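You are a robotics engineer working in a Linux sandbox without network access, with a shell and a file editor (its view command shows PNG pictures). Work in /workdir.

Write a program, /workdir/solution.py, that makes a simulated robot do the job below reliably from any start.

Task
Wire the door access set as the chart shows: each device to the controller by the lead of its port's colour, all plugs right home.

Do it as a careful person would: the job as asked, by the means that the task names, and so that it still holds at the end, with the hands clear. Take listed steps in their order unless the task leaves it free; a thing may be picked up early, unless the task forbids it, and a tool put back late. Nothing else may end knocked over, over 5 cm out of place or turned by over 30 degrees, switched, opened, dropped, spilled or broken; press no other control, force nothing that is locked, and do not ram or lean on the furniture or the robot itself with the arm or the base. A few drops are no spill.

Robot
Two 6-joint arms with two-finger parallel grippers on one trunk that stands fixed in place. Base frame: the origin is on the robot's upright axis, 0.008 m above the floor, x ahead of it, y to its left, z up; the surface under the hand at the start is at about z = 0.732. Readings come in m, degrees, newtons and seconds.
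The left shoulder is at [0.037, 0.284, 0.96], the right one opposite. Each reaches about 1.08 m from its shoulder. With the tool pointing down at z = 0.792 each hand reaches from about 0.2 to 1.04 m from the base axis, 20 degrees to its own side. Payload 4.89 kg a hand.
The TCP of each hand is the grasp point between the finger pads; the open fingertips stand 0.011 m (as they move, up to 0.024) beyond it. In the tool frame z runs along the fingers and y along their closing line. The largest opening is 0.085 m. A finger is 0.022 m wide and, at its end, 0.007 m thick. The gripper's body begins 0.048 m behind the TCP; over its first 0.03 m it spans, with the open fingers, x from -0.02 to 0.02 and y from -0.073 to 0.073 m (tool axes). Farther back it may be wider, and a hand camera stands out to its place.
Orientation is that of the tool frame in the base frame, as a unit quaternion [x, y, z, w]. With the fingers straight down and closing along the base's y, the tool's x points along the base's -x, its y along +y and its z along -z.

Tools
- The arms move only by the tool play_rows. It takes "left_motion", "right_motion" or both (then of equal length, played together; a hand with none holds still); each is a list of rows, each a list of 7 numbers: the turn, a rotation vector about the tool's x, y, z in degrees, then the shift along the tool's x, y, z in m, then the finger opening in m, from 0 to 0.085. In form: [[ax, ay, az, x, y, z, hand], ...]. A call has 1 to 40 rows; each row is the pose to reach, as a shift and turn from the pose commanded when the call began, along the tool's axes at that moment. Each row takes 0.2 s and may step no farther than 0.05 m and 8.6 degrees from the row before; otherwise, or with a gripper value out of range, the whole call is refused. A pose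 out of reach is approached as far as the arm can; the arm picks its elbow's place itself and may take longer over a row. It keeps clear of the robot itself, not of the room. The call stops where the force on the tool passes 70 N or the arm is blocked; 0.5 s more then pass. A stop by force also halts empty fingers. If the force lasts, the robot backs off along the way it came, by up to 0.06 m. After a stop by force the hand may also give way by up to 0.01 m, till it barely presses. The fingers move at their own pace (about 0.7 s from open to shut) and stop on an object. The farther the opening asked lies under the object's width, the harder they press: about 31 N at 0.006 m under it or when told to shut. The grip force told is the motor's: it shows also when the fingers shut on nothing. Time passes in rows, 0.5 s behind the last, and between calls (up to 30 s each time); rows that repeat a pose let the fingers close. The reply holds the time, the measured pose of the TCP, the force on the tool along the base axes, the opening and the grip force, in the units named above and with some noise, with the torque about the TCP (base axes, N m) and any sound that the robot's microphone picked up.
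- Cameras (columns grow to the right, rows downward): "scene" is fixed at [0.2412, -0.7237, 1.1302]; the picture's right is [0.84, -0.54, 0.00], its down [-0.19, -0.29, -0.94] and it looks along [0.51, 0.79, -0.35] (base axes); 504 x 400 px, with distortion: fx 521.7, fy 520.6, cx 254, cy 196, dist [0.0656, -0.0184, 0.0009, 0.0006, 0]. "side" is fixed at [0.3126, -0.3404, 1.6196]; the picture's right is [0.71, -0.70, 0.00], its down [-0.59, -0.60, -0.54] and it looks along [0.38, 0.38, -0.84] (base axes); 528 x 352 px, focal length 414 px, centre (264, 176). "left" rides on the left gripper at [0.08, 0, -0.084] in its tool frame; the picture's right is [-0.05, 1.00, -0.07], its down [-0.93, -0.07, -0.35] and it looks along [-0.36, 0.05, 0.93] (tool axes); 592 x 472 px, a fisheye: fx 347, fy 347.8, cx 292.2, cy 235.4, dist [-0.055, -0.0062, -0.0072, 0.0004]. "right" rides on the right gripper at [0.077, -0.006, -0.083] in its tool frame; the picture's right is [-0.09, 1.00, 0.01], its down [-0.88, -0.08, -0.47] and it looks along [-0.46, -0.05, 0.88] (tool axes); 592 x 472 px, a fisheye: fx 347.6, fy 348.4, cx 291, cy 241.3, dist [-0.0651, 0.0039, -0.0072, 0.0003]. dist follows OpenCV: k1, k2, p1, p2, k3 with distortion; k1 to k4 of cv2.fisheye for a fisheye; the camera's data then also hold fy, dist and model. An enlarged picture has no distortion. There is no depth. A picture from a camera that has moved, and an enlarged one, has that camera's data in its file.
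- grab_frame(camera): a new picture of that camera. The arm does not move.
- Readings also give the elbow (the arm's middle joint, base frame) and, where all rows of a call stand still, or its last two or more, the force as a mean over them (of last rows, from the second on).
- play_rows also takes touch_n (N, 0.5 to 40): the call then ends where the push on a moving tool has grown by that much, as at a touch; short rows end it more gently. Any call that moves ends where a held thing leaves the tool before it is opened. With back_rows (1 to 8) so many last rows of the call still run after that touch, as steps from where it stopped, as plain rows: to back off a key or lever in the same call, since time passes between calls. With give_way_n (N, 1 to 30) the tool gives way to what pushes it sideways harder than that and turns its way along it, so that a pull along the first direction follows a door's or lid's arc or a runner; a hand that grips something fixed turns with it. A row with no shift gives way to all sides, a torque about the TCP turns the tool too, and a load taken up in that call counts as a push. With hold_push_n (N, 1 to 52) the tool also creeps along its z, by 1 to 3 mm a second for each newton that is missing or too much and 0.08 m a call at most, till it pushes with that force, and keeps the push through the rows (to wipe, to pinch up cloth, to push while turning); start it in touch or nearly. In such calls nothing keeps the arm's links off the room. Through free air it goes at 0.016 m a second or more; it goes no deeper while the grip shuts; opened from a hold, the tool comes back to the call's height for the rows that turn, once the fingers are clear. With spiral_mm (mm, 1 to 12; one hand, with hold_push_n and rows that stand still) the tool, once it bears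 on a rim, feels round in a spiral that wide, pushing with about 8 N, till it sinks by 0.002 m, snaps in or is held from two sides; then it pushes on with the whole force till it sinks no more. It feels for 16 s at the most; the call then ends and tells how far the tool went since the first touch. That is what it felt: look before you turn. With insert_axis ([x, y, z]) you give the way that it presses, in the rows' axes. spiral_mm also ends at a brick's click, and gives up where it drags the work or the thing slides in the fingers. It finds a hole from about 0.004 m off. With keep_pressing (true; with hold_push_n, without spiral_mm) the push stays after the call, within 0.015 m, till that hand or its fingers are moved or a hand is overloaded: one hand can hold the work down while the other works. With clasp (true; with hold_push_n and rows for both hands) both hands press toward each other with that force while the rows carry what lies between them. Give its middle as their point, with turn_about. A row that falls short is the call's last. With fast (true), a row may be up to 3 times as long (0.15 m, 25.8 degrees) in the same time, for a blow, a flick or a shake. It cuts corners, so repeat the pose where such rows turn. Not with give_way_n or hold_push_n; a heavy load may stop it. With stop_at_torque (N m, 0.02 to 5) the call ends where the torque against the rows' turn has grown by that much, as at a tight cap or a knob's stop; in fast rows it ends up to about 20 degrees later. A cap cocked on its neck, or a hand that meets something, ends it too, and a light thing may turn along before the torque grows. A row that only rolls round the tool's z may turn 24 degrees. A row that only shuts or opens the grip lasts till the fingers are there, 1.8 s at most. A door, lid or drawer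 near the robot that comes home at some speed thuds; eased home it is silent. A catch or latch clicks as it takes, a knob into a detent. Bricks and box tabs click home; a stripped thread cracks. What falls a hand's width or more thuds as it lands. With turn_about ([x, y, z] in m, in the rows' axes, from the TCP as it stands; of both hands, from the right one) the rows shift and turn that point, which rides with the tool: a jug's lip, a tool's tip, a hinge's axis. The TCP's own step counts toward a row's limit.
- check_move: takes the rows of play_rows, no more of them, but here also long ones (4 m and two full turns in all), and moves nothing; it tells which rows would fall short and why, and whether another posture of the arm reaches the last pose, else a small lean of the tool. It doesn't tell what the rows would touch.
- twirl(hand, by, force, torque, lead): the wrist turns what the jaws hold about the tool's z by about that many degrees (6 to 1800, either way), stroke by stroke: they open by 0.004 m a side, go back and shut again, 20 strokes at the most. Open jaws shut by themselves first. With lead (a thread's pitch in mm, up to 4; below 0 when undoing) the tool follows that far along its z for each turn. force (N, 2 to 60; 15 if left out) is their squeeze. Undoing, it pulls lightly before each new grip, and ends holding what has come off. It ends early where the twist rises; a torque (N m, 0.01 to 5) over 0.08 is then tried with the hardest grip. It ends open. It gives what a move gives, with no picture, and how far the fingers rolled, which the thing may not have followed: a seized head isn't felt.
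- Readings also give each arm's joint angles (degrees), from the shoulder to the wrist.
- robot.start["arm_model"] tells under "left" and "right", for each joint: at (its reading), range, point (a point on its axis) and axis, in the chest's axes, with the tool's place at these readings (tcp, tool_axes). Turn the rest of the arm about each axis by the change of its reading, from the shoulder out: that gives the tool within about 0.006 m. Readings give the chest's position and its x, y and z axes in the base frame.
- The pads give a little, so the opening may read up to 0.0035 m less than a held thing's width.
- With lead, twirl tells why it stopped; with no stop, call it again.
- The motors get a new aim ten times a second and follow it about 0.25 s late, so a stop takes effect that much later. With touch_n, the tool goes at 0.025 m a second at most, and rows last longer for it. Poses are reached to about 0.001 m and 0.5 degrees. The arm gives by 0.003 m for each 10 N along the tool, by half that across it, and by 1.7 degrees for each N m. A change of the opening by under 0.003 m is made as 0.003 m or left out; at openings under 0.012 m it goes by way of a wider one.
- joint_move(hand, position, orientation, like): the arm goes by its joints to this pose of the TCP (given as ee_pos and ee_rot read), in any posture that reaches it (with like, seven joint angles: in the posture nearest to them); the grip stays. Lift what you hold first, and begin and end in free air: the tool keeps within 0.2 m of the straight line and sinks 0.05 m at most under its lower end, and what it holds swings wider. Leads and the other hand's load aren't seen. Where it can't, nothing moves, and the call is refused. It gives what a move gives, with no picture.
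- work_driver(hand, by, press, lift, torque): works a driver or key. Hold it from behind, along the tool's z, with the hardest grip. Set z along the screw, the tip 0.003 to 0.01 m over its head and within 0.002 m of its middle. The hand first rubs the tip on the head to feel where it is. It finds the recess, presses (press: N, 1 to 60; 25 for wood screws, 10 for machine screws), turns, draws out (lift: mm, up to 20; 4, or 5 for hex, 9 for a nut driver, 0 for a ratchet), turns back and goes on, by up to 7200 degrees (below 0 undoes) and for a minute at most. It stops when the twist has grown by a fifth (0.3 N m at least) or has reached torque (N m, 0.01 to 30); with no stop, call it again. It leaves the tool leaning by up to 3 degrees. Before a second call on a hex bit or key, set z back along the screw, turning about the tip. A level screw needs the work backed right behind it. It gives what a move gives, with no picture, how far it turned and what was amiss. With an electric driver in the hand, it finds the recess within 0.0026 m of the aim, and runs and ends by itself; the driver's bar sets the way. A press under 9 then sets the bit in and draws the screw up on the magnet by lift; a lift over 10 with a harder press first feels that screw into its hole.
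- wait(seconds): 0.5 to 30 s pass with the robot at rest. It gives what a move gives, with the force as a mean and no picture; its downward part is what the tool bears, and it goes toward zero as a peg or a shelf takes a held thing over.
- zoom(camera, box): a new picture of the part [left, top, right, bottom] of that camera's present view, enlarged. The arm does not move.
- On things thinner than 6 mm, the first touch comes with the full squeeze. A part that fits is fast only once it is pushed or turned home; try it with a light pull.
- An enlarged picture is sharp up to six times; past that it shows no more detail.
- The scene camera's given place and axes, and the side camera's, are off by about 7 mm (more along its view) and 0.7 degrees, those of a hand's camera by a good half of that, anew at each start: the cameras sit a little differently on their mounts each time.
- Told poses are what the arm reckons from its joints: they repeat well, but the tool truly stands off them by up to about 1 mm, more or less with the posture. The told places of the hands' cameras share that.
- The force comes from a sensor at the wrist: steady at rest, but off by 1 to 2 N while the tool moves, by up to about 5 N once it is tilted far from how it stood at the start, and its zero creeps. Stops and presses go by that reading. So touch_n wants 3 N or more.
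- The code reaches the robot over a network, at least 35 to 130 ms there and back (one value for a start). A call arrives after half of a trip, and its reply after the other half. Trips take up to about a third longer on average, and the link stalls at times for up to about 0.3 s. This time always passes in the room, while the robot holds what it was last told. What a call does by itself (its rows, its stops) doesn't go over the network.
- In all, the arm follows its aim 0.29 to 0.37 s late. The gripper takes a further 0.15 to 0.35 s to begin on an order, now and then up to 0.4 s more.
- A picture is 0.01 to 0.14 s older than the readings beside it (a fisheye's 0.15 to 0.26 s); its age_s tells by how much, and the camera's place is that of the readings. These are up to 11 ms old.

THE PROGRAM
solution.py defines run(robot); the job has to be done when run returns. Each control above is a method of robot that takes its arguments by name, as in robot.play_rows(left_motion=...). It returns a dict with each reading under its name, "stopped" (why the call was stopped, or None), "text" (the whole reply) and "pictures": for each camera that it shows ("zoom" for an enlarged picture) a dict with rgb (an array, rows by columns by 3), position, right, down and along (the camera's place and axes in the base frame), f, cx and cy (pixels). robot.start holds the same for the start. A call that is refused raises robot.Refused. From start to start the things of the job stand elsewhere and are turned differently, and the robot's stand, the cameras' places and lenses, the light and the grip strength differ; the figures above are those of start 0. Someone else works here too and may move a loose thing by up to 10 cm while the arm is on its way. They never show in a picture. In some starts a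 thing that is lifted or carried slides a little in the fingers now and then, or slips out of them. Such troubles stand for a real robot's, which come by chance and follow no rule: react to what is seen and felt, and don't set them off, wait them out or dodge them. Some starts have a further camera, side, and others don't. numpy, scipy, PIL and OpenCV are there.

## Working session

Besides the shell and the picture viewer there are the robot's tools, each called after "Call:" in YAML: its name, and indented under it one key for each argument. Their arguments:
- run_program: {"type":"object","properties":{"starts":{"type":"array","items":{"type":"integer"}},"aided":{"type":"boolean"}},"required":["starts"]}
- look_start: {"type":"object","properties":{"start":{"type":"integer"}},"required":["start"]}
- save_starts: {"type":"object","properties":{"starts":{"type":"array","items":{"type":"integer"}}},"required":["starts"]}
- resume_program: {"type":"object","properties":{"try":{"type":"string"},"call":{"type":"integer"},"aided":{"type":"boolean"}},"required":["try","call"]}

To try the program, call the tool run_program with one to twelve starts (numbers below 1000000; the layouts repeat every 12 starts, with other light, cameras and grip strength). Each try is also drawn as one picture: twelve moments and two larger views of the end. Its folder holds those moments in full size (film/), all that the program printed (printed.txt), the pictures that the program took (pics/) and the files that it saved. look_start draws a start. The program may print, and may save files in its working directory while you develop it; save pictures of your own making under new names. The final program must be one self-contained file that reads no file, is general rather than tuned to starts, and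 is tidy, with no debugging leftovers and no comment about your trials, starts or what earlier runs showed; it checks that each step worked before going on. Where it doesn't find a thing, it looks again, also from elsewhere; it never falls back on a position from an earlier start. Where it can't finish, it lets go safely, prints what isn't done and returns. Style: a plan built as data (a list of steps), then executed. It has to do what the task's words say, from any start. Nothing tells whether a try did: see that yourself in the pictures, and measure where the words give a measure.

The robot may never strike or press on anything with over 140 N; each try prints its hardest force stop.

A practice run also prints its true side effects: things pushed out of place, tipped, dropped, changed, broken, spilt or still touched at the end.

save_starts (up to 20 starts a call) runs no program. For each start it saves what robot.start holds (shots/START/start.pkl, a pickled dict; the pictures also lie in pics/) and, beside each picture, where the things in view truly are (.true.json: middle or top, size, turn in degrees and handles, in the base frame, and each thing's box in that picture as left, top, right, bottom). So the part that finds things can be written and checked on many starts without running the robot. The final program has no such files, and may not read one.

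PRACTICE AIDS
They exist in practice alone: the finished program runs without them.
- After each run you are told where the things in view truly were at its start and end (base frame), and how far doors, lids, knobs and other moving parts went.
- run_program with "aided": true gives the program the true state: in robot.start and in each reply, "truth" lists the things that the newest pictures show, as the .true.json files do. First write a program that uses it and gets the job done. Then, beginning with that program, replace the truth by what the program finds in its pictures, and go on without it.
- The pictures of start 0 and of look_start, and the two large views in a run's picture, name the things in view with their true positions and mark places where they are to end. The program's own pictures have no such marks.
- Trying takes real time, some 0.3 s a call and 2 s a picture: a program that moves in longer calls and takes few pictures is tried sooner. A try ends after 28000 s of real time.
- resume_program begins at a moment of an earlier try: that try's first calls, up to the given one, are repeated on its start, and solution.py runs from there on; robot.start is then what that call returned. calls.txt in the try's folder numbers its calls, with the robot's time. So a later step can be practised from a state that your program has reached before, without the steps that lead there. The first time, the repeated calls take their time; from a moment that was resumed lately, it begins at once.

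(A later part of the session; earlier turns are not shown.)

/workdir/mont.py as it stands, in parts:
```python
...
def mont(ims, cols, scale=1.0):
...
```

```bash
cd /workdir && sed -n 1,420p solution.py
```

```text
"""Wires the door access set: every lead joins the two ports of its colour.

The hand cameras find and measure the ports and the loose plugs. Each plug is picked up, measured
again in the fingers and pushed in until it snaps home; at the end every port is looked at once more.
Lengths are in metres, angles in radians and forces in newtons.
"""
import contextlib
import functools
import itertools
from collections import Counter
from dataclasses import dataclass, field, replace

import cv2
import numpy as np
from scipy import ndimage
from scipy.optimize import least_squares, linear_sum_assignment
from scipy.spatial import ConvexHull
from scipy.spatial.transform import Rotation

HANDS = ("left", "right")
SIDE = {"left": 1.0, "right": -1.0}
HUES = {"red": -2.0, "orange": 22.0, "yellow": 48.0, "green": 132.0, "blue": 218.0}     # degrees
UP = np.array([0.0, 0.0, 1.0])
FINGER_HALF = 0.011         # half a finger's width
FINGER_THICKNESS = 0.0075
FINGER_TIP = 0.0238         # how far the tips of nearly shut fingers stand beyond the TCP


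# ---------------------------------------------------------------- geometry

def turn(vector):
    """Rotation matrix of a rotation vector in radians."""
    return cv2.Rodrigues(np.asarray(vector, float))[0]


def heading(yaw):
    """Axes (ahead, left, up) of a level thing that is turned by yaw radians."""
    return turn([0.0, 0.0, yaw])


def tool_axes(yaw, lean):
    """Tool axes with a level closing line and the fingers leaning ahead from straight down."""
    return heading(yaw) @ turn([0.0, -lean, 0.0]) @ np.diag([-1.0, 1.0, -1.0])


def yaw_of(direction):
    return float(np.arctan2(direction[1], direction[0]))


def wrap(angle, full=2 * np.pi):
    return (angle + full / 2) % full - full / 2


def unit(vector):
    return vector / (np.linalg.norm(vector, axis=-1, keepdims=True) + 1e-12)


@dataclass
class Pose:
    at: np.ndarray
    axes: np.ndarray

    def __mul__(self, other):
        return Pose(self.at + self.axes @ other.at, self.axes @ other.axes)

    def inverse(self):
        return Pose(-self.axes.T @ self.at, self.axes.T)

    def out(self, points):
        """Points of this frame in the frame around it."""
        return np.asarray(points, float) @ self.axes.T + self.at

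    def into(self, points):
        return (np.asarray(points, float) - self.at) @ self.axes

    def shifted(self, shift):
        return Pose(self.at + np.asarray(shift, float), self.axes)

    def angle_to(self, other):
        return float(Rotation.from_matrix(self.axes.T @ other.axes).magnitude())

    @property
    def yaw(self):
        return yaw_of(self.axes[:, 0])

    @property
    def roll(self):
        return float(np.arctan2(self.axes[2, 1], self.axes[2, 2]))

    def nudged(self, change):
        """The pose after a shift and a turn (six numbers) along its own axes."""
        return self * Pose(np.asarray(change[:3], float), turn(change[3:6]))

    def rolled(self, angle):
        return self.nudged([0, 0, 0, angle, 0, 0])


class View:
    """One picture with the model of its camera."""

    def __init__(self, picture, hand=None, fix=np.zeros(6)):
        self.rgb = np.ascontiguousarray(picture["rgb"])
        self.hand = hand
        axes = np.column_stack([picture["right"], picture["down"], picture["along"]])
        self.told = Pose(np.array(picture["position"], float), Rotation.from_matrix(axes).as_matrix())
        self.pose = self.told.nudged(fix)
        self.focal = np.array([picture["f"], picture.get("fy", picture["f"])], float)
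        self.centre = np.array([picture["cx"], picture["cy"]], float) - 0.5
        self.fisheye = np.array(picture["dist"], float) if picture.get("model") == "fisheye" else None

    def _bend(self, angle):
        return np.polyval(np.r_[self.fisheye[::-1], 1.0], angle * angle)

    def pixels_of_local(self, local):
        if self.fisheye is None:
            flat = local[..., :2] / np.maximum(local[..., 2:], 1e-4)
        else:
            radius = np.hypot(local[..., 0], local[..., 1]) + 1e-12
            angle = np.minimum(np.arctan2(radius, local[..., 2]), 1.3)
            flat = local[..., :2] * (angle * self._bend(angle) / radius)[..., None]
        return flat * self.focal + self.centre

    def pixels(self, points):
        return self.pixels_of_local(self.pose.into(points))

    def local_rays(self, pixels):
        flat = (np.asarray(pixels, float) - self.centre) / self.focal
        if self.fisheye is not None:
            radius = np.linalg.norm(flat, axis=-1) + 1e-12
            angle = radius
            for _ in range(10):
                angle = np.minimum(radius / self._bend(angle), 1.3)
            flat = flat * (np.tan(angle) / radius)[..., None]
        return unit(np.concatenate([flat, np.ones_like(flat[..., :1])], -1))

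    def rays(self, pixels):
        return self.local_rays(pixels) @ self.pose.axes.T

    def on_level(self, pixels, z):
        rays = self.rays(pixels)
        return self.pose.at + rays * ((z - self.pose.at[2]) / np.minimum(rays[..., 2:], -1e-3))

    def inside(self, pixels, margin=2):
        rows, columns = self.rgb.shape[:2]
        return np.all((pixels >= margin) & (pixels <= np.array([columns, rows]) - 1 - margin), axis=-1)

    def sample(self, points, image=None):
        """The picture's values at a grid of points in the room, and which of them it covers."""
        pixels = self.pixels(points).astype(np.float32)
        image = self.rgb if image is None else image
        values = cv2.remap(image, pixels, None, cv2.INTER_LINEAR, borderMode=cv2.BORDER_REPLICATE)
        return values, self.inside(pixels)


def hue_of(rgb):
    return float(cv2.cvtColor(np.float32(rgb).reshape(1, 1, 3), cv2.COLOR_RGB2HSV)[0, 0, 0])


# ---------------------------------------------------------------- finding the ports

# The ports from left to right as the chart draws them; it decides between colours that look alike.
CHART = ("red", "blue", "red", "blue", "green", "yellow", "orange", "yellow", "green", "orange")
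FRAME_HALF = np.array([0.0, 0.01225, 0.01025])   # half a port's coloured frame, to the middle of its line
FRAME_LINE = 0.0035                              # width of that line
FRAME_CORNERS = np.array([[0, 1, 1], [0, -1, 1], [0, -1, -1], [0, 1, -1]]) * FRAME_HALF


def upright_grid(plane, half_width, half_height, step):
    across = np.arange(-round(half_width / step), round(half_width / step) + 1) * step
    upward = np.arange(-round(half_height / step), round(half_height / step) + 1) * step
    y, z = np.meshgrid(across, upward)
    return plane.out(np.stack([np.zeros_like(y), y, z], -1))


def frame_response(tint, per_metre):
    """How clearly a line in the shape of a frame differs in tint from both its borders."""
    line = FRAME_LINE * per_metre
    wide, high = FRAME_HALF[1:] * per_metre
    thick = int(line * 0.3) * 2 + 1
    steps = []
    for axis, half, box in ((0, high, (int(wide * 0.6) * 2 + 1, thick)), (1, wide, (thick, int(high * 0.6) * 2 + 1))):
        smooth = cv2.blur(tint, box)
        for sign in (1, -1):
            inner, middle, outer = (np.roll(smooth, sign * int(round(half + k * line)), axis) for k in (-0.95, 0, 1.05))
            steps += [middle - inner, middle - outer]
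    direction = unit(sum(steps))
    return np.min([np.einsum("ijk,ijk->ij", step, direction) for step in steps], axis=0)


def best_frames(rgb, seen, step, scales):
    """Frame response at each pixel of a picture laid on the port plane, and the scale that gave it."""
    tint = np.ascontiguousarray(cv2.cvtColor(np.float32(rgb) / 255, cv2.COLOR_RGB2Lab)[..., 1:])
    responses = np.array([frame_response(tint, scale / step) for scale in scales])
    reach = int(2.2 * FRAME_HALF[1] / step) | 1
    whole = cv2.erode(np.uint8(seen), np.ones((reach, reach), np.uint8), borderValue=0)
    return responses.max(0) * whole, np.asarray(scales)[responses.argmax(0)]


@dataclass
class Sighting:
    """A port's frame in one picture."""
    view: View
    pixel: np.ndarray
    strength: float
    colour: np.ndarray
    distance: float


def spot_frames(view, plane):
    """All port frames that a picture shows near an upright plane."""
    step = 0.0008
    grid = upright_grid(plane, 0.28, 0.07, step)
    rgb, seen = view.sample(grid)
    response, scale = best_frames(rgb, seen, step, np.geomspace(0.72, 1.4, 10))
    peaks = (response == ndimage.maximum_filter(response, int(0.045 / step))) & (response > 2.5)
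    found = []
    for row, column in np.argwhere(peaks):
        wide, high = np.rint(FRAME_HALF[1:] * scale[row, column] / step).astype(int)
        patch = rgb[row - high:row + high + 1, column - wide:column + wide + 1]
        if patch.shape[:2] != (2 * high + 1, 2 * wide + 1):
            continue
        colour = np.median(np.concatenate([patch[0], patch[-1], patch[:, 0], patch[:, -1]]), axis=0)
        distance = np.linalg.norm(grid[row, column] - view.pose.at) / scale[row, column]
        found.append(Sighting(view, view.pixels(grid[row, column]), response[row, column], colour, distance))
    return found


def line_middle(profile, guess, width):
    """Middle of a bright line in a profile, halfway between its two flanks."""
    slope = ndimage.gaussian_filter1d(profile, 2.0, order=1)
    flanks = []
    for sign in (1, -1):
        low = int(guess - sign * width * 0.5 - width * 0.55)
        part = sign * slope[max(low, 0):low + int(width * 1.1)]
        top = int(part.argmax())
        if low < 0 or top in (0, len(part) - 1) or part[top] < 0.03:
            return None
        weights = np.clip(part - part[top] / 2, 0, None) * (abs(np.arange(len(part)) - top) < width / 3)
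        flanks.append(low + weights @ np.arange(len(part)) / weights.sum())
    return np.mean(flanks) if 0.7 * width < flanks[1] - flanks[0] < 1.3 * width else None


def frame_corners(view, port, slack=0.005):
    """Pixels of the four corners of the frame that is expected at this pose, or None."""
    step = 0.0004
    grid = upright_grid(port, 0.016 + slack, 0.016 + slack, step)
    rgb, seen = view.sample(grid, cv2.GaussianBlur(view.rgb, (0, 0), 1.0))
    response, scale = best_frames(rgb, seen, step, np.linspace(0.88, 1.12, 7))
    row, column = np.unravel_index(response.argmax(), response.shape)
    if response[row, column] < 2.5:
        return None
    port, halves = Pose(grid[row, column], port.axes), FRAME_HALF * scale[row, column]
    step, reach = 0.0001, 45
    picture = np.float32(view.rgb)
    lines = []
    for normal in np.array([[0, 1, 0], [0, 0, 1], [0, -1, 0], [0, 0, -1]], float):
        along = np.cross([1.0, 0, 0], normal)
        half = abs(normal @ halves)
        places = np.linspace(-0.74, 0.74, 96) * abs(along @ halves)
        offsets = half + np.arange(-reach, reach + 1) * step
        strip, seen = view.sample(port.out(places[:, None, None] * along + offsets[None, :, None] * normal), picture)
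        if not seen[:, 15:-15].all():
            return None
        strip = strip.reshape(12, 8, -1, 3).mean(1)
        ground = np.median(strip[:, np.r_[14:19, -19:-14]].reshape(-1, 3), axis=0)
        contrast = np.median(strip[:, reach - 4:reach + 5].reshape(-1, 3), axis=0) - ground
        weigh = contrast - 0.6 * contrast.mean()
        profiles = (strip - ground) @ weigh / (contrast @ weigh + 1e-9)
        middles = [line_middle(profile, reach, FRAME_LINE / step) for profile in profiles]
        points = np.array([(place, half + (middle - reach) * step)
                           for place, middle in zip(places.reshape(12, 8).mean(1), middles) if middle is not None])
        if len(points) < 9:
            return None
        misfit = abs(np.polyval(np.polyfit(*points.T, 1), points[:, 0]) - points[:, 1])
        if np.median(misfit) > 0.00015:
            return None
        slant, offset = np.polyfit(*points[np.argsort(misfit)[:-2]].T, 1)
        lines.append(((normal - slant * along)[1:], offset))
    corners = [np.linalg.solve([a[0], b[0]], [a[1], b[1]]) for a, b in zip(lines, lines[1:] + lines[:1])]
    return view.pixels(port.out(np.c_[np.zeros(4), corners]))


@dataclass(eq=False)
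class Port:
    colour: str
    pose: Pose               # x points into the hole
    on_controller: bool = False
    filled: bool = False     # a plug sticks in it
    seated: bool = False     # and is right home

    @property
    def name(self):
        return f"{self.colour} port of the {'controller' if self.on_controller else 'device'}"


def cross_rays(sightings):
    """The point nearest to the sightings' rays, held weakly at their apparent distances."""
    matrix, total = np.zeros((3, 3)), np.zeros(3)
    for sighting in sightings:
        ray = sighting.view.rays(sighting.pixel)
        weight = np.eye(3) - 0.995 * np.outer(ray, ray)
        matrix += weight
        total += weight @ (sighting.view.pose.at + ray * sighting.distance)
    return np.linalg.solve(matrix, total)


def ports_from(sightings):
    """The row of ten ports from left to right, or None while the sightings do not show them all."""
    if len(sightings) < 10:
        return None
    level = np.median([cross_rays([sighting])[2] for sighting in sightings])
    for _ in range(2):
        places = np.array([s.view.on_level(s.pixel, level) for s in sightings])
        rows = [abs(np.cross(unit(b - a), places - a)[:, 2]) < 0.025
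                for a, b in itertools.combinations(places, 2) if abs(a[1] - b[1]) > 0.2]
        if not rows:
            return None
        members = sorted(np.flatnonzero(max(rows, key=np.sum)), key=lambda i: -places[i, 1])
        groups = np.split(members, np.flatnonzero(-np.diff(places[members, 1]) > 0.019) + 1)
        groups = [[sightings[i] for i in group] for group in groups]
        level = np.median([cross_rays(group)[2] for group in groups])
    if len(groups) < 10:
        return None
    strengths = [sum(s.strength for s in group) for group in groups]
    groups = [groups[i] for i in sorted(np.argsort(strengths)[-10:])]
    places = np.array([np.mean([s.view.on_level(s.pixel, level) for s in group], axis=0) for group in groups])
    hues = np.array([hue_of(np.mean([s.colour for s in group], axis=0)) for group in groups])
    names = np.array(CHART)
    misfit = wrap(hues[:, None] - np.array([HUES[name] for name in CHART]), 360) ** 2
    pairs = linear_sum_assignment(misfit + 35 ** 2 * (names[:, None] != names))
    if misfit[pairs].max() > 60 ** 2:
        return None
    axes = heading(-np.arctan(np.polyfit(places[:, 1], places[:, 0], 1)[0]))
    ports = [Port(CHART[k], Pose(places[i], axes)) for i, k in zip(*pairs)]
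    runs = [ports[i:i + 5] for i in range(6) if len({port.colour for port in ports[i:i + 5]}) == 5]
    if not runs:
        return None
    for port in min(runs, key=lambda run: run[0].pose.at[1] - run[-1].pose.at[1]):
        port.on_controller = True
    return ports


def adjust(ports, measures):
    """Fits the ports' places and the hand cameras' mounting errors to measured frame corners.

    measures: (view, index of the port, corner pixels). Returns the ports, the mounting fixes,
    the frames' scale and the typical misfit in metres.
    """
    views = list({id(view): view for view, _, _ in measures}.values())
    which_view = np.array([views.index(view) for view, _, _ in measures])
    which_port = np.array([index for _, index, _ in measures])
    rays = np.array([view.local_rays(pixels) for view, _, pixels in measures])
    start = np.array([port.pose.at for port in ports])
    start_yaw = ports[0].pose.yaw
    spread = np.r_[np.tile([0.004, 0.004, 0.006, 0.008, 0.008, 0.008], 2), 0.1, 0.05,
                   np.full(start.size, 0.02), np.tile([0.0003] * 3 + [0.0005] * 3, len(views))]

    def unpack(scaled):
        values = scaled * spread
        return (dict(zip(HANDS, values[:12].reshape(2, 6))), heading(start_yaw + values[12]), 1 + values[13],
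                start + values[14:14 + start.size].reshape(-1, 3), values[14 + start.size:].reshape(-1, 6))

    def misfits(scaled):
        fixes, axes, scale, places, wobbles = unpack(scaled)
        cameras = [view.told.nudged(fixes[view.hand] + wobble) for view, wobble in zip(views, wobbles)]
        corners = places[which_port, None] + FRAME_CORNERS @ axes.T * scale
        local = np.einsum("mki,mij->mkj", corners - np.array([c.at for c in cameras])[which_view, None],
                          np.array([c.axes for c in cameras])[which_view])
        return np.cross(local, rays).ravel()

    def residuals(scaled):
        misfit = misfits(scaled) / 0.00006
        return np.r_[misfit / (1 + misfit ** 2 / 9) ** 0.35, scaled]

    result = least_squares(residuals, np.zeros(len(spread)), method="lm", max_nfev=25 * len(spread)).x
    fixes, axes, scale, places, _ = unpack(result)
    fitted = [replace(port, pose=Pose(place, axes)) for port, place in zip(ports, places)]
    return fitted, fixes, scale, float(np.median(abs(misfits(result))))


# ---------------------------------------------------------------- finding the plugs

BODY_HALF = np.array([0.015, 0.008, 0.007])     # a plug's body; its x points to the tip
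BODY_ROUNDING = 0.0021
BOOT_LENGTH = 0.012
BOOT_RADIUS = 0.0046
TIP_LENGTH = {"red": 0.0095, "orange": 0.0095, "yellow": 0.013, "green": 0.014, "blue": 0.013}
FLAT_TIPS = ("yellow", "blue")
SATURATIONS = {"red": 0.67, "orange": 0.74, "yellow": 0.75, "green": 0.5, "blue": 0.6}
HIDDEN = 0.4                                    # a mask's value where another lead is in the way
BOX = np.array(list(itertools.product((-1.0, 1.0), repeat=3)))


class Palette:
    """The leads' colours as one camera shows them."""

    def __init__(self):
        self.hues, self.saturations = dict(HUES), dict(SATURATIONS)

    def masks(self, rgb):
        hue, saturation, value = np.moveaxis(cv2.cvtColor(np.float32(rgb), cv2.COLOR_RGB2HSV), -1, 0)
        off = np.array([abs(wrap(hue - own, 360)) for own in self.hues.values()])
        nearest, vivid = off.argmin(0), saturation * value > 10
        return {colour: (nearest == k) & vivid & (off[k] < (30 if colour in ("green", "blue") else 16))
                & (saturation > self.saturations[colour] - 0.2) for k, colour in enumerate(self.hues)}

    def learn(self, rgb):
        """Adapts to pixels that show nothing but leads and table."""
        hsv = cv2.cvtColor(np.float32(rgb), cv2.COLOR_RGB2HSV)
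        for _ in range(3):
            for colour, mask in self.masks(rgb).items():
                mask = ndimage.binary_erosion(mask)
                if mask.sum() > 200:
                    self.hues[colour] = HUES[colour] + np.median(wrap(hsv[mask][:, 0] - HUES[colour], 360))
                    self.saturations[colour] = np.median(hsv[mask][:, 1])

    def shot(self, view, colour):
        """A view with the mask of one lead."""
        masks = self.masks(cv2.GaussianBlur(view.rgb, (0, 0), 1.0))
        own = masks.pop(colour)
```

Call:
run_program:
  starts: [212532,896473,100454,402387,186664,780449,708186,743983,598280,331437,148834,768539]

```text
start 212532: the program ran to its end; ended at 520 s after 340 calls; force stops 0; side effects: none; picture: runs/015_start212532/film.png
truly, at the start (base frame, m): blue lead middle [0.678, 0.205, 0.735]; blue plug middle [0.794, 0.266, 0.739], turned -85.0 degrees; blue plug middle [0.77, 0.198, 0.739], turned -59.0 degrees; red lead middle [0.61, 0.044, 0.735]; red plug middle [0.701, 0.04, 0.739], turned -130.0 degrees; red plug middle [0.698, -0.055, 0.739], turned -147.0 degrees; yellow lead middle [0.717, -0.066, 0.735]; yellow plug middle [0.822, -0.072, 0.739], turned -114.0 degrees; yellow plug middle [0.824, -0.101, 0.739], turned -89.0 degrees; orange lead middle [0.665, -0.238, 0.735]; orange plug middle [0.768, -0.161, 0.739], turned -82.0 degrees; orange plug middle [0.772, -0.277, 0.739], turned -78.0 degrees; green lead middle [0.569, -0.288, 0.733]; green plug middle [0.663, -0.233, 0.739], turned -85.0 degrees; green plug middle [0.695, -0.313, 0.739], turned -85.0 degrees
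truly, at the end (base frame, m): blue lead middle [0.74, 0.057, 0.751]; blue plug middle [0.844, 0.094, 0.766], turned -92.0 degrees; blue plug middle [0.84, -0.033, 0.766], turned -92.0 degrees; red lead middle [0.742, 0.088, 0.749]; red plug middle [0.845, 0.187, 0.766], turned -92.0 degrees; red plug middle [0.84, 0.006, 0.766], turned -92.0 degrees; yellow lead middle [0.728, -0.168, 0.748]; yellow plug middle [0.837, -0.112, 0.766], turned -92.0 degrees; yellow plug middle [0.833, -0.229, 0.766], turned -92.0 degrees; orange lead middle [0.737, -0.262, 0.749]; orange plug middle [0.834, -0.151, 0.766], turned -92.0 degrees; orange plug middle [0.827, -0.379, 0.766], turned -93.0 degrees; green lead middle [0.74, -0.185, 0.753]; green plug middle [0.839, -0.073, 0.766], turned -92.0 degrees; green plug middle [0.831, -0.305, 0.766], turned -92.0 degrees
All ten plugs are home.

start 896473: the program ran to its end; ended at 759 s after 471 calls; force stops 0; side effects: none; picture: runs/015_start896473/film.png
truly, at the start (base frame, m): blue lead middle [0.614, 0.157, 0.751]; blue plug middle [0.73, 0.212, 0.755], turned -85.0 degrees; blue plug middle [0.717, 0.099, 0.755], turned -93.0 degrees; red lead middle [0.7, 0.117, 0.751]; red plug middle [0.817, 0.16, 0.755], turned -96.0 degrees; red plug middle [0.794, 0.085, 0.755], turned -72.0 degrees; yellow lead middle [0.711, -0.026, 0.752]; yellow plug middle [0.809, -0.025, 0.755], turned -124.0 degrees; yellow plug middle [0.806, -0.121, 0.755], turned -122.0 degrees; orange lead middle [0.639, -0.08, 0.751]; orange plug middle [0.734, -0.049, 0.755], turned -106.0 degrees; orange plug middle [0.758, -0.117, 0.755], turned -90.0 degrees; green lead middle [0.644, -0.281, 0.751]; green plug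 middle [0.721, -0.163, 0.755], turned -57.0 degrees; green plug middle [0.767, -0.366, 0.755], turned -105.0 degrees
truly, at the end (base frame, m): blue lead middle [0.749, 0.052, 0.765]; blue plug middle [0.851, 0.122, 0.781], turned -86.0 degrees; blue plug middle [0.86, -0.005, 0.781], turned -86.0 degrees; red lead middle [0.749, 0.117, 0.764]; red plug middle [0.843, 0.215, 0.781], turned -86.0 degrees; red plug middle [0.856, 0.033, 0.781], turned -86.0 degrees; yellow lead middle [0.765, -0.154, 0.763]; yellow plug middle [0.866, -0.083, 0.781], turned -86.0 degrees; yellow plug middle [0.874, -0.201, 0.781], turned -86.0 degrees; orange lead middle [0.782, -0.243, 0.766]; orange plug middle [0.866, -0.121, 0.782], turned -86.0 degrees; orange plug middle [0.883, -0.35, 0.781], turned -87.0 degrees; green lead middle [0.777, -0.161, 0.764]; green plug middle [0.863, -0.044, 0.781], turned -85.0 degrees; green plug middle [0.88, -0.275, 0.781], turned -86.0 degrees
blue port of the controller: the plug has shifted in the fingers
orange port of the device: the lead is caught
blue port of the controller: the plug has shifted in the fingers
orange port of the controller: the fingers met something beside the plug
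All ten plugs are home.

start 100454: the program ran to its end; ended at 575 s after 356 calls; force stops 0; side effects: none; picture: runs/015_start100454/film.png
truly, at the start (base frame, m): blue lead middle [0.604, 0.176, 0.733]; blue plug middle [0.706, 0.145, 0.74], turned -126.0 degrees; blue plug middle [0.696, 0.108, 0.74], turned -112.0 degrees; red lead middle [0.657, -0.021, 0.737]; red plug middle [0.773, 0.01, 0.74], turned -97.0 degrees; red plug middle [0.753, -0.092, 0.74], turned -104.0 degrees; yellow lead middle [0.681, -0.075, 0.736]; yellow plug middle [0.793, -0.009, 0.74], turned -78.0 degrees; yellow plug middle [0.786, -0.138, 0.74], turned -91.0 degrees; orange lead middle [0.726, -0.083, 0.738]; orange plug middle [0.85, -0.016, 0.74], turned -69.0 degrees; orange plug middle [0.806, -0.175, 0.74], turned -111.0 degrees; green lead middle [0.648, -0.399, 0.736]; green plug middle [0.754, -0.324, 0.74], turned -82.0 degrees; green plug middle [0.743, -0.436, 0.74], turned -38.0 degrees
truly, at the end (base frame, m): blue lead middle [0.775, 0.027, 0.75]; blue plug middle [0.882, 0.102, 0.766], turned -93.0 degrees; blue plug middle [0.876, -0.027, 0.766], turned -92.0 degrees; red lead middle [0.78, 0.108, 0.749]; red plug middle [0.884, 0.195, 0.767], turned -92.0 degrees; red plug middle [0.876, 0.012, 0.767], turned -93.0 degrees; yellow lead middle [0.763, -0.158, 0.75]; yellow plug middle [0.873, -0.103, 0.767], turned -93.0 degrees; yellow plug middle [0.867, -0.221, 0.766], turned -93.0 degrees; orange lead middle [0.772, -0.25, 0.748]; orange plug middle [0.869, -0.142, 0.766], turned -92.0 degrees; orange plug middle [0.859, -0.371, 0.766], turned -94.0 degrees; green lead middle [0.777, -0.169, 0.75]; green plug middle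 [0.875, -0.065, 0.767], turned -92.0 degrees; green plug middle [0.865, -0.297, 0.766], turned -93.0 degrees
All ten plugs are home.

start 402387: the program ran to its end; ended at 523 s after 339 calls; force stops 0; side effects: none; picture: runs/015_start402387/film.png
truly, at the start (base frame, m): blue lead middle [0.722, 0.458, 0.741]; blue plug middle [0.864, 0.483, 0.745], turned -96.0 degrees; blue plug middle [0.783, 0.404, 0.745], turned -64.0 degrees; red lead middle [0.641, 0.23, 0.742]; red plug middle [0.727, 0.329, 0.745], turned -72.0 degrees; red plug middle [0.749, 0.21, 0.745], turned -56.0 degrees; yellow lead middle [0.644, 0.135, 0.741]; yellow plug middle [0.768, 0.173, 0.745], turned -86.0 degrees; yellow plug middle [0.739, 0.101, 0.745], turned -91.0 degrees; orange lead middle [0.697, -0.047, 0.742]; orange plug middle [0.79, 0.026, 0.745], turned -77.0 degrees; orange plug middle [0.813, -0.071, 0.745], turned -77.0 degrees; green lead middle [0.652, -0.116, 0.741]; green plug middle [0.772, -0.121, 0.745], turned -118.0 degrees; green plug middle [0.728, -0.21, 0.745], turned -116.0 degrees
truly, at the end (base frame, m): blue lead middle [0.744, 0.242, 0.754]; blue plug middle [0.847, 0.306, 0.771], turned -87.0 degrees; blue plug middle [0.854, 0.178, 0.771], turned -87.0 degrees; red lead middle [0.746, 0.302, 0.754]; red plug middle [0.841, 0.399, 0.771], turned -87.0 degrees; red plug middle [0.85, 0.216, 0.771], turned -87.0 degrees; yellow lead middle [0.755, 0.037, 0.753]; yellow plug middle [0.858, 0.101, 0.771], turned -87.0 degrees; yellow plug middle [0.864, -0.018, 0.771], turned -87.0 degrees; orange lead middle [0.781, -0.041, 0.757]; orange plug middle [0.858, 0.062, 0.771], turned -86.0 degrees; orange plug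 middle [0.87, -0.167, 0.771], turned -89.0 degrees; green lead middle [0.768, 0.016, 0.757]; green plug middle [0.856, 0.139, 0.771], turned -87.0 degrees; green plug middle [0.868, -0.092, 0.771], turned -87.0 degrees
All ten plugs are home.

start 186664: the program ran to its end; ended at 513 s after 332 calls; force stops 0; side effects: none; picture: runs/015_start186664/film.png
truly, at the start (base frame, m): blue lead middle [0.71, 0.256, 0.737]; blue plug middle [0.805, 0.315, 0.741], turned -76.0 degrees; blue plug middle [0.832, 0.205, 0.741], turned -98.0 degrees; red lead middle [0.618, 0.052, 0.736]; red plug middle [0.732, 0.106, 0.741], turned -75.0 degrees; red plug middle [0.719, 0.005, 0.742], turned -88.0 degrees; yellow lead middle [0.719, 0.005, 0.738]; yellow plug middle [0.821, 0.014, 0.741], turned -120.0 degrees; yellow plug middle [0.821, -0.038, 0.741], turned -65.0 degrees; orange lead middle [0.638, -0.077, 0.737]; orange plug middle [0.765, -0.017, 0.741], turned -85.0 degrees; orange plug middle [0.719, -0.157, 0.741], turned -84.0 degrees; green lead middle [0.704, -0.172, 0.738]; green plug middle [0.835, -0.135, 0.741], turned -102.0 degrees; green plug middle [0.78, -0.267, 0.741], turned -108.0 degrees
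truly, at the end (base frame, m): blue lead middle [0.766, 0.135, 0.752]; blue plug middle [0.868, 0.173, 0.767], turned -90.0 degrees; blue plug middle [0.868, 0.046, 0.768], turned -91.0 degrees; red lead middle [0.767, 0.167, 0.751]; red plug middle [0.867, 0.266, 0.768], turned -89.0 degrees; red plug middle [0.866, 0.085, 0.768], turned -90.0 degrees; yellow lead middle [0.76, -0.082, 0.751]; yellow plug middle [0.868, -0.033, 0.768], turned -90.0 degrees; yellow plug middle [0.867, -0.15, 0.768], turned -90.0 degrees; orange lead middle [0.772, -0.183, 0.75]; orange plug middle [0.866, -0.072, 0.768], turned -90.0 degrees; orange plug middle [0.865, -0.3, 0.767], turned -90.0 degrees; green lead middle [0.772, -0.11, 0.753]; green plug middle [0.868, 0.006, 0.768], turned -90.0 degrees; green plug middle [0.866, -0.225, 0.767], turned -91.0 degrees
All ten plugs are home.

start 780449: the program ran to its end; ended at 595 s after 355 calls; force stops 0; side effects: none; picture: runs/015_start780449/film.png
truly, at the start (base frame, m): blue lead middle [0.626, 0.1, 0.74]; blue plug middle [0.68, 0.166, 0.745], turned -95.0 degrees; blue plug middle [0.769, 0.103, 0.745], turned -63.0 degrees; red lead middle [0.723, 0.089, 0.742]; red plug middle [0.836, 0.156, 0.745], turned -102.0 degrees; red plug middle [0.815, 0.058, 0.745], turned -102.0 degrees; yellow lead middle [0.708, -0.077, 0.742]; yellow plug middle [0.771, -0.036, 0.745], turned -111.0 degrees; yellow plug middle [0.849, -0.093, 0.745], turned -78.0 degrees; orange lead middle [0.65, -0.141, 0.741]; orange plug middle [0.766, -0.1, 0.745], turned -84.0 degrees; orange plug middle [0.74, -0.181, 0.745], turned -58.0 degrees; green lead middle [0.702, -0.341, 0.741]; green plug middle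 [0.838, -0.314, 0.745], turned -103.0 degrees; green plug middle [0.777, -0.418, 0.745], turned -95.0 degrees
truly, at the end (base frame, m): blue lead middle [0.758, 0.032, 0.756]; blue plug middle [0.867, 0.092, 0.772], turned -91.0 degrees; blue plug middle [0.864, -0.035, 0.772], turned -91.0 degrees; red lead middle [0.77, 0.074, 0.757]; red plug middle [0.868, 0.185, 0.772], turned -91.0 degrees; red plug middle [0.863, 0.005, 0.772], turned -92.0 degrees; yellow lead middle [0.761, -0.174, 0.76]; yellow plug middle [0.862, -0.115, 0.772], turned -91.0 degrees; yellow plug middle [0.86, -0.232, 0.772], turned -92.0 degrees; orange lead middle [0.768, -0.27, 0.75]; orange plug middle [0.859, -0.155, 0.772], turned -90.0 degrees; orange plug middle [0.854, -0.382, 0.772], turned -91.0 degrees; green lead middle [0.767, -0.192, 0.754]; green plug middle [0.864, -0.075, 0.772], turned -91.0 degrees; green plug middle [0.858, -0.307, 0.772], turned -91.0 degrees
yellow port of the device: the cable is not between the fingers
yellow port of the device: the cable is not between the fingers
All ten plugs are home.

start 708186: the program ran to its end; ended at 549 s after 344 calls; force stops 0; side effects: none; picture: runs/015_start708186/film.png
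truly, at the start (base frame, m): blue lead middle [0.725, 0.13, 0.745]; blue plug middle [0.815, 0.222, 0.749], turned -56.0 degrees; blue plug middle [0.808, 0.162, 0.749], turned -34.0 degrees; red lead middle [0.633, 0.085, 0.747]; red plug middle [0.735, 0.027, 0.75], turned -100.0 degrees; red plug middle [0.685, 0.005, 0.749], turned -122.0 degrees; yellow lead middle [0.723, 0.047, 0.747]; yellow plug middle [0.849, 0.051, 0.749], turned -153.0 degrees; yellow plug middle [0.77, -0.052, 0.749], turned -135.0 degrees; orange lead middle [0.692, -0.13, 0.745]; orange plug middle [0.799, -0.079, 0.749], turned -83.0 degrees; orange plug middle [0.794, -0.137, 0.749], turned -69.0 degrees; green lead middle [0.679, -0.334, 0.745]; green plug middle [0.804, -0.289, 0.749], turned -94.0 degrees; green plug middle [0.768, -0.409, 0.749], turned -97.0 degrees
truly, at the end (base frame, m): blue lead middle [0.767, 0.123, 0.759]; blue plug middle [0.875, 0.16, 0.775], turned -95.0 degrees; blue plug middle [0.863, 0.031, 0.775], turned -96.0 degrees; red lead middle [0.775, 0.156, 0.76]; red plug middle [0.881, 0.252, 0.774], turned -94.0 degrees; red plug middle [0.865, 0.069, 0.775], turned -95.0 degrees; yellow lead middle [0.751, -0.122, 0.758]; yellow plug middle [0.856, -0.043, 0.775], turned -96.0 degrees; yellow plug middle [0.846, -0.162, 0.775], turned -95.0 degrees; orange lead middle [0.751, -0.183, 0.758]; orange plug middle [0.851, -0.081, 0.775], turned -95.0 degrees; orange plug middle [0.83, -0.312, 0.775], turned -96.0 degrees; green lead middle [0.757, -0.12, 0.757]; green plug middle [0.86, -0.006, 0.775], turned -95.0 degrees; green plug middle [0.839, -0.237, 0.775], turned -95.0 degrees
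All ten plugs are home.

start 743983: the program ran to its end; ended at 557 s after 354 calls; force stops 0; side effects: none; picture: runs/015_start743983/film.png
truly, at the start (base frame, m): blue lead middle [0.609, 0.206, 0.747]; blue plug middle [0.71, 0.291, 0.752], turned -97.0 degrees; blue plug middle [0.716, 0.11, 0.753], turned -104.0 degrees; red lead middle [0.719, 0.125, 0.748]; red plug middle [0.821, 0.154, 0.752], turned -101.0 degrees; red plug middle [0.826, 0.125, 0.752], turned -64.0 degrees; yellow lead middle [0.716, 0.021, 0.748]; yellow plug middle [0.844, 0.025, 0.752], turned -120.0 degrees; yellow plug middle [0.795, -0.043, 0.752], turned -108.0 degrees; orange lead middle [0.69, -0.138, 0.748]; orange plug middle [0.809, -0.123, 0.752], turned -108.0 degrees; orange plug middle [0.779, -0.219, 0.752], turned -108.0 degrees; green lead middle [0.619, -0.195, 0.749]; green plug middle [0.748, -0.166, 0.752], turned -111.0 degrees; green plug middle [0.685, -0.314, 0.752], turned -122.0 degrees
truly, at the end (base frame, m): blue lead middle [0.76, 0.078, 0.763]; blue plug middle [0.868, 0.149, 0.78], turned -90.0 degrees; blue plug middle [0.867, 0.021, 0.779], turned -91.0 degrees; red lead middle [0.765, 0.152, 0.762]; red plug middle [0.866, 0.242, 0.779], turned -90.0 degrees; red plug middle [0.866, 0.061, 0.78], turned -91.0 degrees; yellow lead middle [0.76, -0.125, 0.761]; yellow plug middle [0.867, -0.058, 0.779], turned -90.0 degrees; yellow plug middle [0.866, -0.175, 0.779], turned -91.0 degrees; orange lead middle [0.77, -0.21, 0.762]; orange plug middle [0.865, -0.097, 0.779], turned -90.0 degrees; orange plug middle [0.863, -0.325, 0.779], turned -91.0 degrees; green lead middle [0.772, -0.134, 0.766]; green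 plug middle [0.868, -0.018, 0.779], turned -90.0 degrees; green plug middle [0.867, -0.25, 0.779], turned -90.0 degrees
All ten plugs are home.

start 598280: the program ran to its end; ended at 559 s after 343 calls; force stops 0; side effects: none; picture: runs/015_start598280/film.png
truly, at the start (base frame, m): blue lead middle [0.742, 0.328, 0.735]; blue plug middle [0.846, 0.413, 0.738], turned -48.0 degrees; blue plug middle [0.82, 0.343, 0.738], turned -42.0 degrees; red lead middle [0.71, 0.159, 0.736]; red plug middle [0.784, 0.251, 0.738], turned -64.0 degrees; red plug middle [0.829, 0.161, 0.738], turned -64.0 degrees; yellow lead middle [0.691, 0.091, 0.735]; yellow plug middle [0.81, 0.117, 0.739], turned -102.0 degrees; yellow plug middle [0.785, 0.019, 0.738], turned -102.0 degrees; orange lead middle [0.676, -0.077, 0.735]; orange plug middle [0.811, -0.075, 0.738], turned -95.0 degrees; orange plug middle [0.744, -0.106, 0.738], turned -73.0 degrees; green lead middle [0.678, -0.182, 0.735]; green plug middle [0.804, -0.228, 0.738], turned -140.0 degrees; green plug middle [0.726, -0.256, 0.738], turned -110.0 degrees
truly, at the end (base frame, m): blue lead middle [0.773, 0.152, 0.749]; blue plug middle [0.878, 0.211, 0.765], turned -89.0 degrees; blue plug middle [0.879, 0.083, 0.765], turned -90.0 degrees; red lead middle [0.789, 0.186, 0.746]; red plug middle [0.876, 0.304, 0.765], turned -89.0 degrees; red plug middle [0.877, 0.12, 0.765], turned -88.0 degrees; yellow lead middle [0.813, 0.005, 0.751]; yellow plug middle [0.879, 0.007, 0.765], turned -91.0 degrees; yellow plug middle [0.879, -0.112, 0.765], turned -91.0 degrees; orange lead middle [0.787, -0.137, 0.746]; orange plug middle [0.877, -0.032, 0.764], turned -89.0 degrees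; orange plug middle [0.877, -0.262, 0.765], turned -91.0 degrees; green lead middle [0.789, -0.086, 0.75]; green plug middle [0.879, 0.044, 0.765], turned -89.0 degrees; green plug middle [0.879, -0.187, 0.765], turned -90.0 degrees
All ten plugs are home.

start 331437: the program ran to its end; ended at 565 s after 371 calls; force stops 0; side effects: none; picture: runs/015_start331437/film.png
truly, at the start (base frame, m): blue lead middle [0.686, 0.205, 0.754]; blue plug middle [0.78, 0.273, 0.757], turned -84.0 degrees; blue plug middle [0.806, 0.178, 0.757], turned -74.0 degrees; red lead middle [0.746, 0.188, 0.753]; red plug middle [0.852, 0.186, 0.757], turned -130.0 degrees; red plug middle [0.835, 0.111, 0.757], turned -94.0 degrees; yellow lead middle [0.711, 0.021, 0.753]; yellow plug middle [0.84, 0.072, 0.757], turned -83.0 degrees; yellow plug middle [0.8, -0.031, 0.757], turned -86.0 degrees; orange lead middle [0.698, -0.039, 0.754]; orange plug middle [0.81, 0.025, 0.757], turned -85.0 degrees; orange plug middle [0.799, -0.084, 0.757], turned -79.0 degrees; green lead middle [0.72, -0.25, 0.753]; green plug middle [0.832, -0.195, 0.757], turned -89.0 degrees; green plug middle [0.818, -0.29, 0.757], turned -55.0 degrees
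truly, at the end (base frame, m): blue lead middle [0.757, 0.129, 0.767]; blue plug middle [0.86, 0.197, 0.783], turned -87.0 degrees; blue plug middle [0.867, 0.069, 0.783], turned -87.0 degrees; red lead middle [0.758, 0.194, 0.766]; red plug middle [0.853, 0.29, 0.783], turned -87.0 degrees; red plug middle [0.864, 0.108, 0.783], turned -87.0 degrees; yellow lead middle [0.769, -0.074, 0.764]; yellow plug middle [0.872, -0.008, 0.783], turned -87.0 degrees; yellow plug middle [0.879, -0.126, 0.783], turned -87.0 degrees; orange lead middle [0.785, -0.165, 0.768]; orange plug middle [0.872, -0.047, 0.783], turned -86.0 degrees; orange plug middle [0.885, -0.275, 0.783], turned -88.0 degrees; green lead middle [0.782, -0.088, 0.77]; green plug middle [0.87, 0.031, 0.783], turned -87.0 degrees; green plug middle [0.883, -0.201, 0.783], turned -87.0 degrees
All ten plugs are home.

start 148834: the program ran to its end; ended at 519 s after 348 calls; force stops 0; side effects: none; picture: runs/015_start148834/film.png
truly, at the start (base frame, m): blue lead middle [0.665, 0.328, 0.739]; blue plug middle [0.755, 0.374, 0.743], turned -110.0 degrees; blue plug middle [0.78, 0.233, 0.743], turned -117.0 degrees; red lead middle [0.69, 0.085, 0.741]; red plug middle [0.768, 0.16, 0.743], turned -61.0 degrees; red plug middle [0.814, 0.032, 0.743], turned -74.0 degrees; yellow lead middle [0.694, 0.036, 0.739]; yellow plug middle [0.801, 0.066, 0.743], turned -125.0 degrees; yellow plug middle [0.795, -0.037, 0.743], turned -109.0 degrees; orange lead middle [0.596, -0.051, 0.737]; orange plug middle [0.698, 0.037, 0.744], turned -76.0 degrees; orange plug middle [0.702, -0.105, 0.744], turned -78.0 degrees; green lead middle [0.707, -0.126, 0.739]; green plug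 middle [0.826, -0.107, 0.743], turned -106.0 degrees; green plug middle [0.799, -0.204, 0.743], turned -106.0 degrees
truly, at the end (base frame, m): blue lead middle [0.746, 0.141, 0.754]; blue plug middle [0.847, 0.209, 0.769], turned -85.0 degrees; blue plug middle [0.856, 0.081, 0.769], turned -86.0 degrees; red lead middle [0.757, 0.189, 0.755]; red plug middle [0.838, 0.302, 0.769], turned -84.0 degrees; red plug middle [0.852, 0.119, 0.769], turned -85.0 degrees; yellow lead middle [0.762, -0.069, 0.751]; yellow plug middle [0.862, 0.005, 0.769], turned -86.0 degrees; yellow plug middle [0.871, -0.113, 0.769], turned -86.0 degrees; orange lead middle [0.783, -0.143, 0.752]; orange plug middle [0.864, -0.033, 0.769], turned -86.0 degrees; orange plug middle [0.88, -0.263, 0.769], turned -86.0 degrees; green lead middle [0.78, -0.093, 0.754]; green plug middle [0.86, 0.043, 0.769], turned -85.0 degrees; green plug middle [0.877, -0.188, 0.769], turned -85.0 degrees
All ten plugs are home.

start 768539: the program ran to its end; ended at 934 s after 567 calls; force stops 0; side effects: none; picture: runs/015_start768539/film.png
truly, at the start (base frame, m): blue lead middle [0.707, 0.242, 0.748]; blue plug middle [0.797, 0.298, 0.752], turned -79.0 degrees; blue plug middle [0.821, 0.266, 0.752], turned -64.0 degrees; red lead middle [0.707, 0.001, 0.748]; red plug middle [0.797, 0.081, 0.752], turned -74.0 degrees; red plug middle [0.825, -0.014, 0.752], turned -73.0 degrees; yellow lead middle [0.713, -0.007, 0.75]; yellow plug middle [0.832, 0.042, 0.752], turned -91.0 degrees; yellow plug middle [0.814, -0.063, 0.752], turned -89.0 degrees; orange lead middle [0.641, -0.052, 0.751]; orange plug middle [0.756, 0.012, 0.752], turned -63.0 degrees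; orange plug middle [0.738, -0.093, 0.752], turned -83.0 degrees; green lead middle [0.72, -0.41, 0.748]; green plug middle [0.74, -0.267, 0.752], turned -28.0 degrees; green plug middle [0.84, -0.389, 0.752], turned -40.0 degrees
truly, at the end (base frame, m): blue lead middle [0.765, 0.115, 0.762]; blue plug middle [0.867, 0.154, 0.779], turned -91.0 degrees; blue plug middle [0.867, 0.027, 0.779], turned -91.0 degrees; red lead middle [0.765, 0.148, 0.763]; red plug middle [0.866, 0.247, 0.779], turned -90.0 degrees; red plug middle [0.865, 0.066, 0.78], turned -90.0 degrees; yellow lead middle [0.759, -0.116, 0.761]; yellow plug middle [0.867, -0.052, 0.779], turned -90.0 degrees; yellow plug middle [0.866, -0.17, 0.779], turned -89.0 degrees; orange lead middle [0.769, -0.203, 0.765]; orange plug middle [0.865, -0.093, 0.779], turned -89.0 degrees; orange plug middle [0.863, -0.319, 0.779], turned -93.0 degrees; green lead middle [0.771, -0.128, 0.766]; green plug middle [0.867, -0.013, 0.779], turned -90.0 degrees; green plug middle [0.866, -0.245, 0.78], turned -90.0 degrees
orange port of the controller: the fingers met something beside the plug
orange port of the controller: the plug has shifted in the fingers
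green port of the device: the lead is caught
green port of the device: the tip did not find the hole
All ten plugs are home.
```

```bash
cd /workdir && cat mont.py && ls runs/015_start768539 && ls runs/015_start768539/pics | tail -30 && tail -30 runs/015_start768539/calls.txt
```

```text
import cv2, numpy as np, sys
def mont(ims, cols, scale=1.0):
    h=max(i.shape[0] for i in ims); w=max(i.shape[1] for i in ims)
    rows=(len(ims)+cols-1)//cols
    out=np.zeros((rows*h,cols*w,3),np.uint8)
    for k,i in enumerate(ims):
        if i.ndim==2: i=cv2.cvtColor(i,cv2.COLOR_GRAY2BGR)
        out[k//cols*h:k//cols*h+i.shape[0],k%cols*w:k%cols*w+i.shape[1]]=i
    if scale!=1: out=cv2.resize(out,None,fx=scale,fy=scale,interpolation=cv2.INTER_AREA if scale<1 else cv2.INTER_CUBIC)
    return out
if __name__=='__main__':
    out=sys.argv[1]; cols=int(sys.argv[2]); sc=float(sys.argv[3])
    cv2.imwrite(out,mont([cv2.imread(f) for f in sys.argv[4:]],cols,sc))
calls.txt
film
film.png
pics
printed.txt
solution.py
565_zoom.json
565_zoom.png
567_zoom.json
567_zoom.png
569_zoom.json
569_zoom.png
574_zoom.json
574_zoom.png
584_zoom.json
584_zoom.png
601_zoom.json
601_zoom.png
603_zoom.json
603_zoom.png
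605_zoom.json
605_zoom.png
607_zoom.json
607_zoom.png
609_zoom.json
609_zoom.png
611_zoom.json
611_zoom.png
613_zoom.json
613_zoom.png
615_zoom.json
615_zoom.png
617_zoom.json
617_zoom.png
619_zoom.json
619_zoom.png
538 896.1 s play_rows
539 897.2 s play_rows
540 898.3 s play_rows
541 899.5 s play_rows
542 900.6 s play_rows
543 901.5 s play_rows
544 902.6 s play_rows
545 904.0 s play_rows
546 905.5 s play_rows
547 908.6 s play_rows
548 908.7 s zoom
549 911.0 s play_rows
550 911.1 s zoom
551 913.2 s play_rows
552 913.4 s zoom
553 915.2 s play_rows
554 915.4 s zoom
555 919.5 s play_rows
556 919.6 s zoom
557 921.5 s play_rows
558 921.6 s zoom
559 923.5 s play_rows
560 923.6 s zoom
561 925.8 s play_rows
562 925.9 s zoom
563 928.0 s play_rows
564 928.1 s zoom
565 930.2 s play_rows
566 930.4 s zoom
567 933.7 s play_rows
```

View /workdir/runs/015_start768539/film.png

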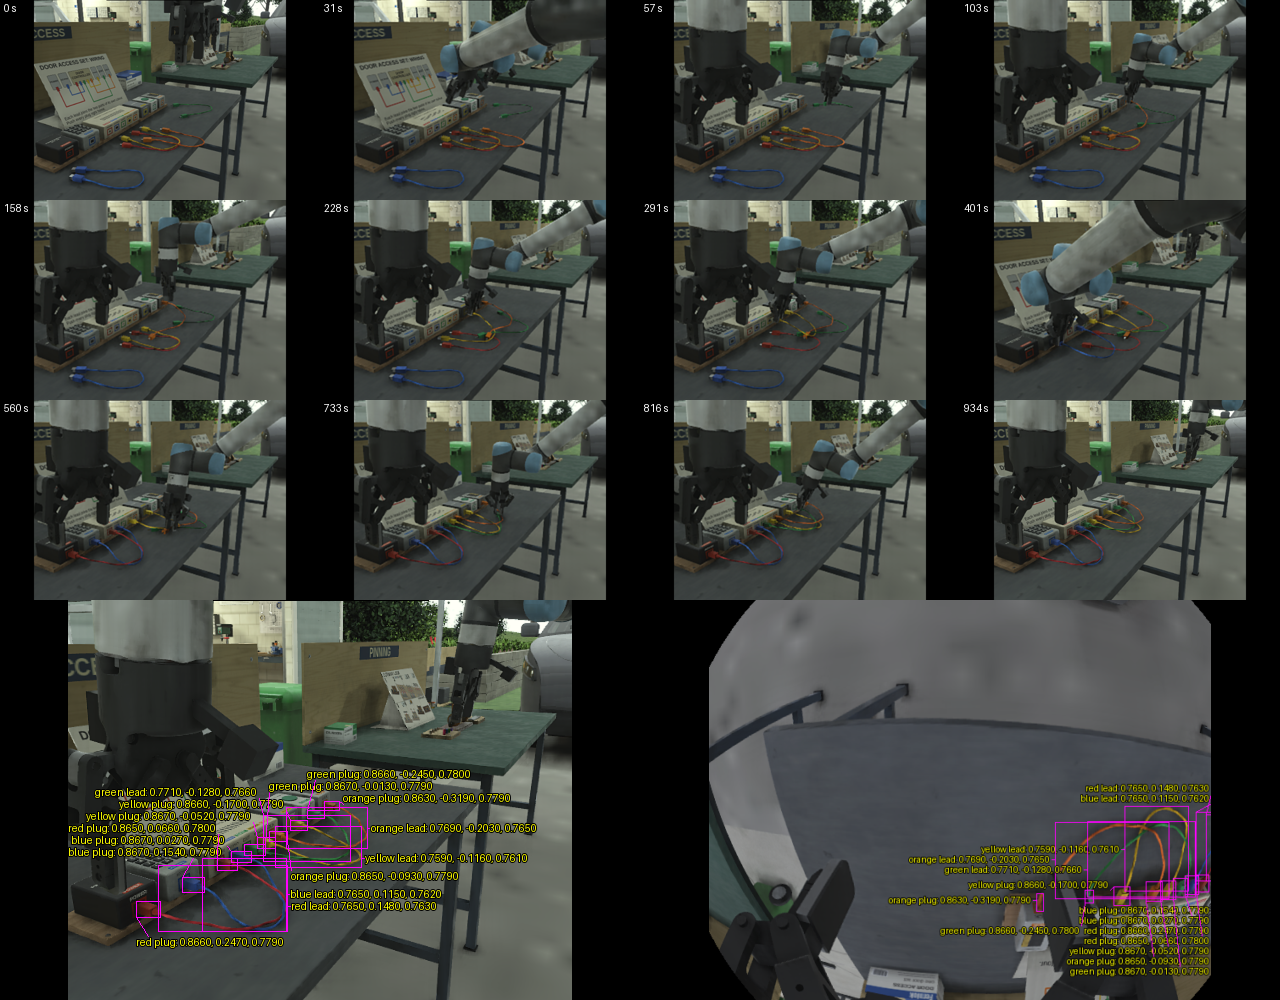

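```bash
cd /workdir && cat > chk15.py <<'E'
import cv2, glob, os, sys, numpy as np
from mont import mont
starts=[212532, 896473, 100454, 402387, 186664, 780449, 708186, 743983, 598280, 331437, 148834, 768539]
for part in range(4):
    ims=[]
    for s in starts[part*3:part*3+3]:
        fs=sorted(glob.glob(f'runs/015_start{s}/pics/*_zoom.png'), key=lambda f:int(os.path.basename(f).split('_')[0]))[-10:]
        for f in fs:
            i=cv2.imread(f)
            i=cv2.resize(i,(320,int(320*i.shape[0]/i.shape[1])),interpolation=cv2.INTER_AREA)
            i=np.uint8(255*(i/255.)**0.75)
            cv2.putText(i,f'{s} {os.path.basename(f)[:3]}',(4,14),0,0.45,(0,255,255),1)
            ims.append(i)
    cv2.imwrite(f'v/end15_{part}.png',mont(ims,5))
    print(ims[0].shape)
E
python3 chk15.py; for d in runs/015_*; do md5sum $d/solution.py; done | cut -c1-32 | sort | uniq -c
```

```text
(320, 320, 3)
(320, 320, 3)
(320, 320, 3)
(320, 320, 3)
     12 275e8a2cb8a6b4dabbdd3871d5ab081d
```

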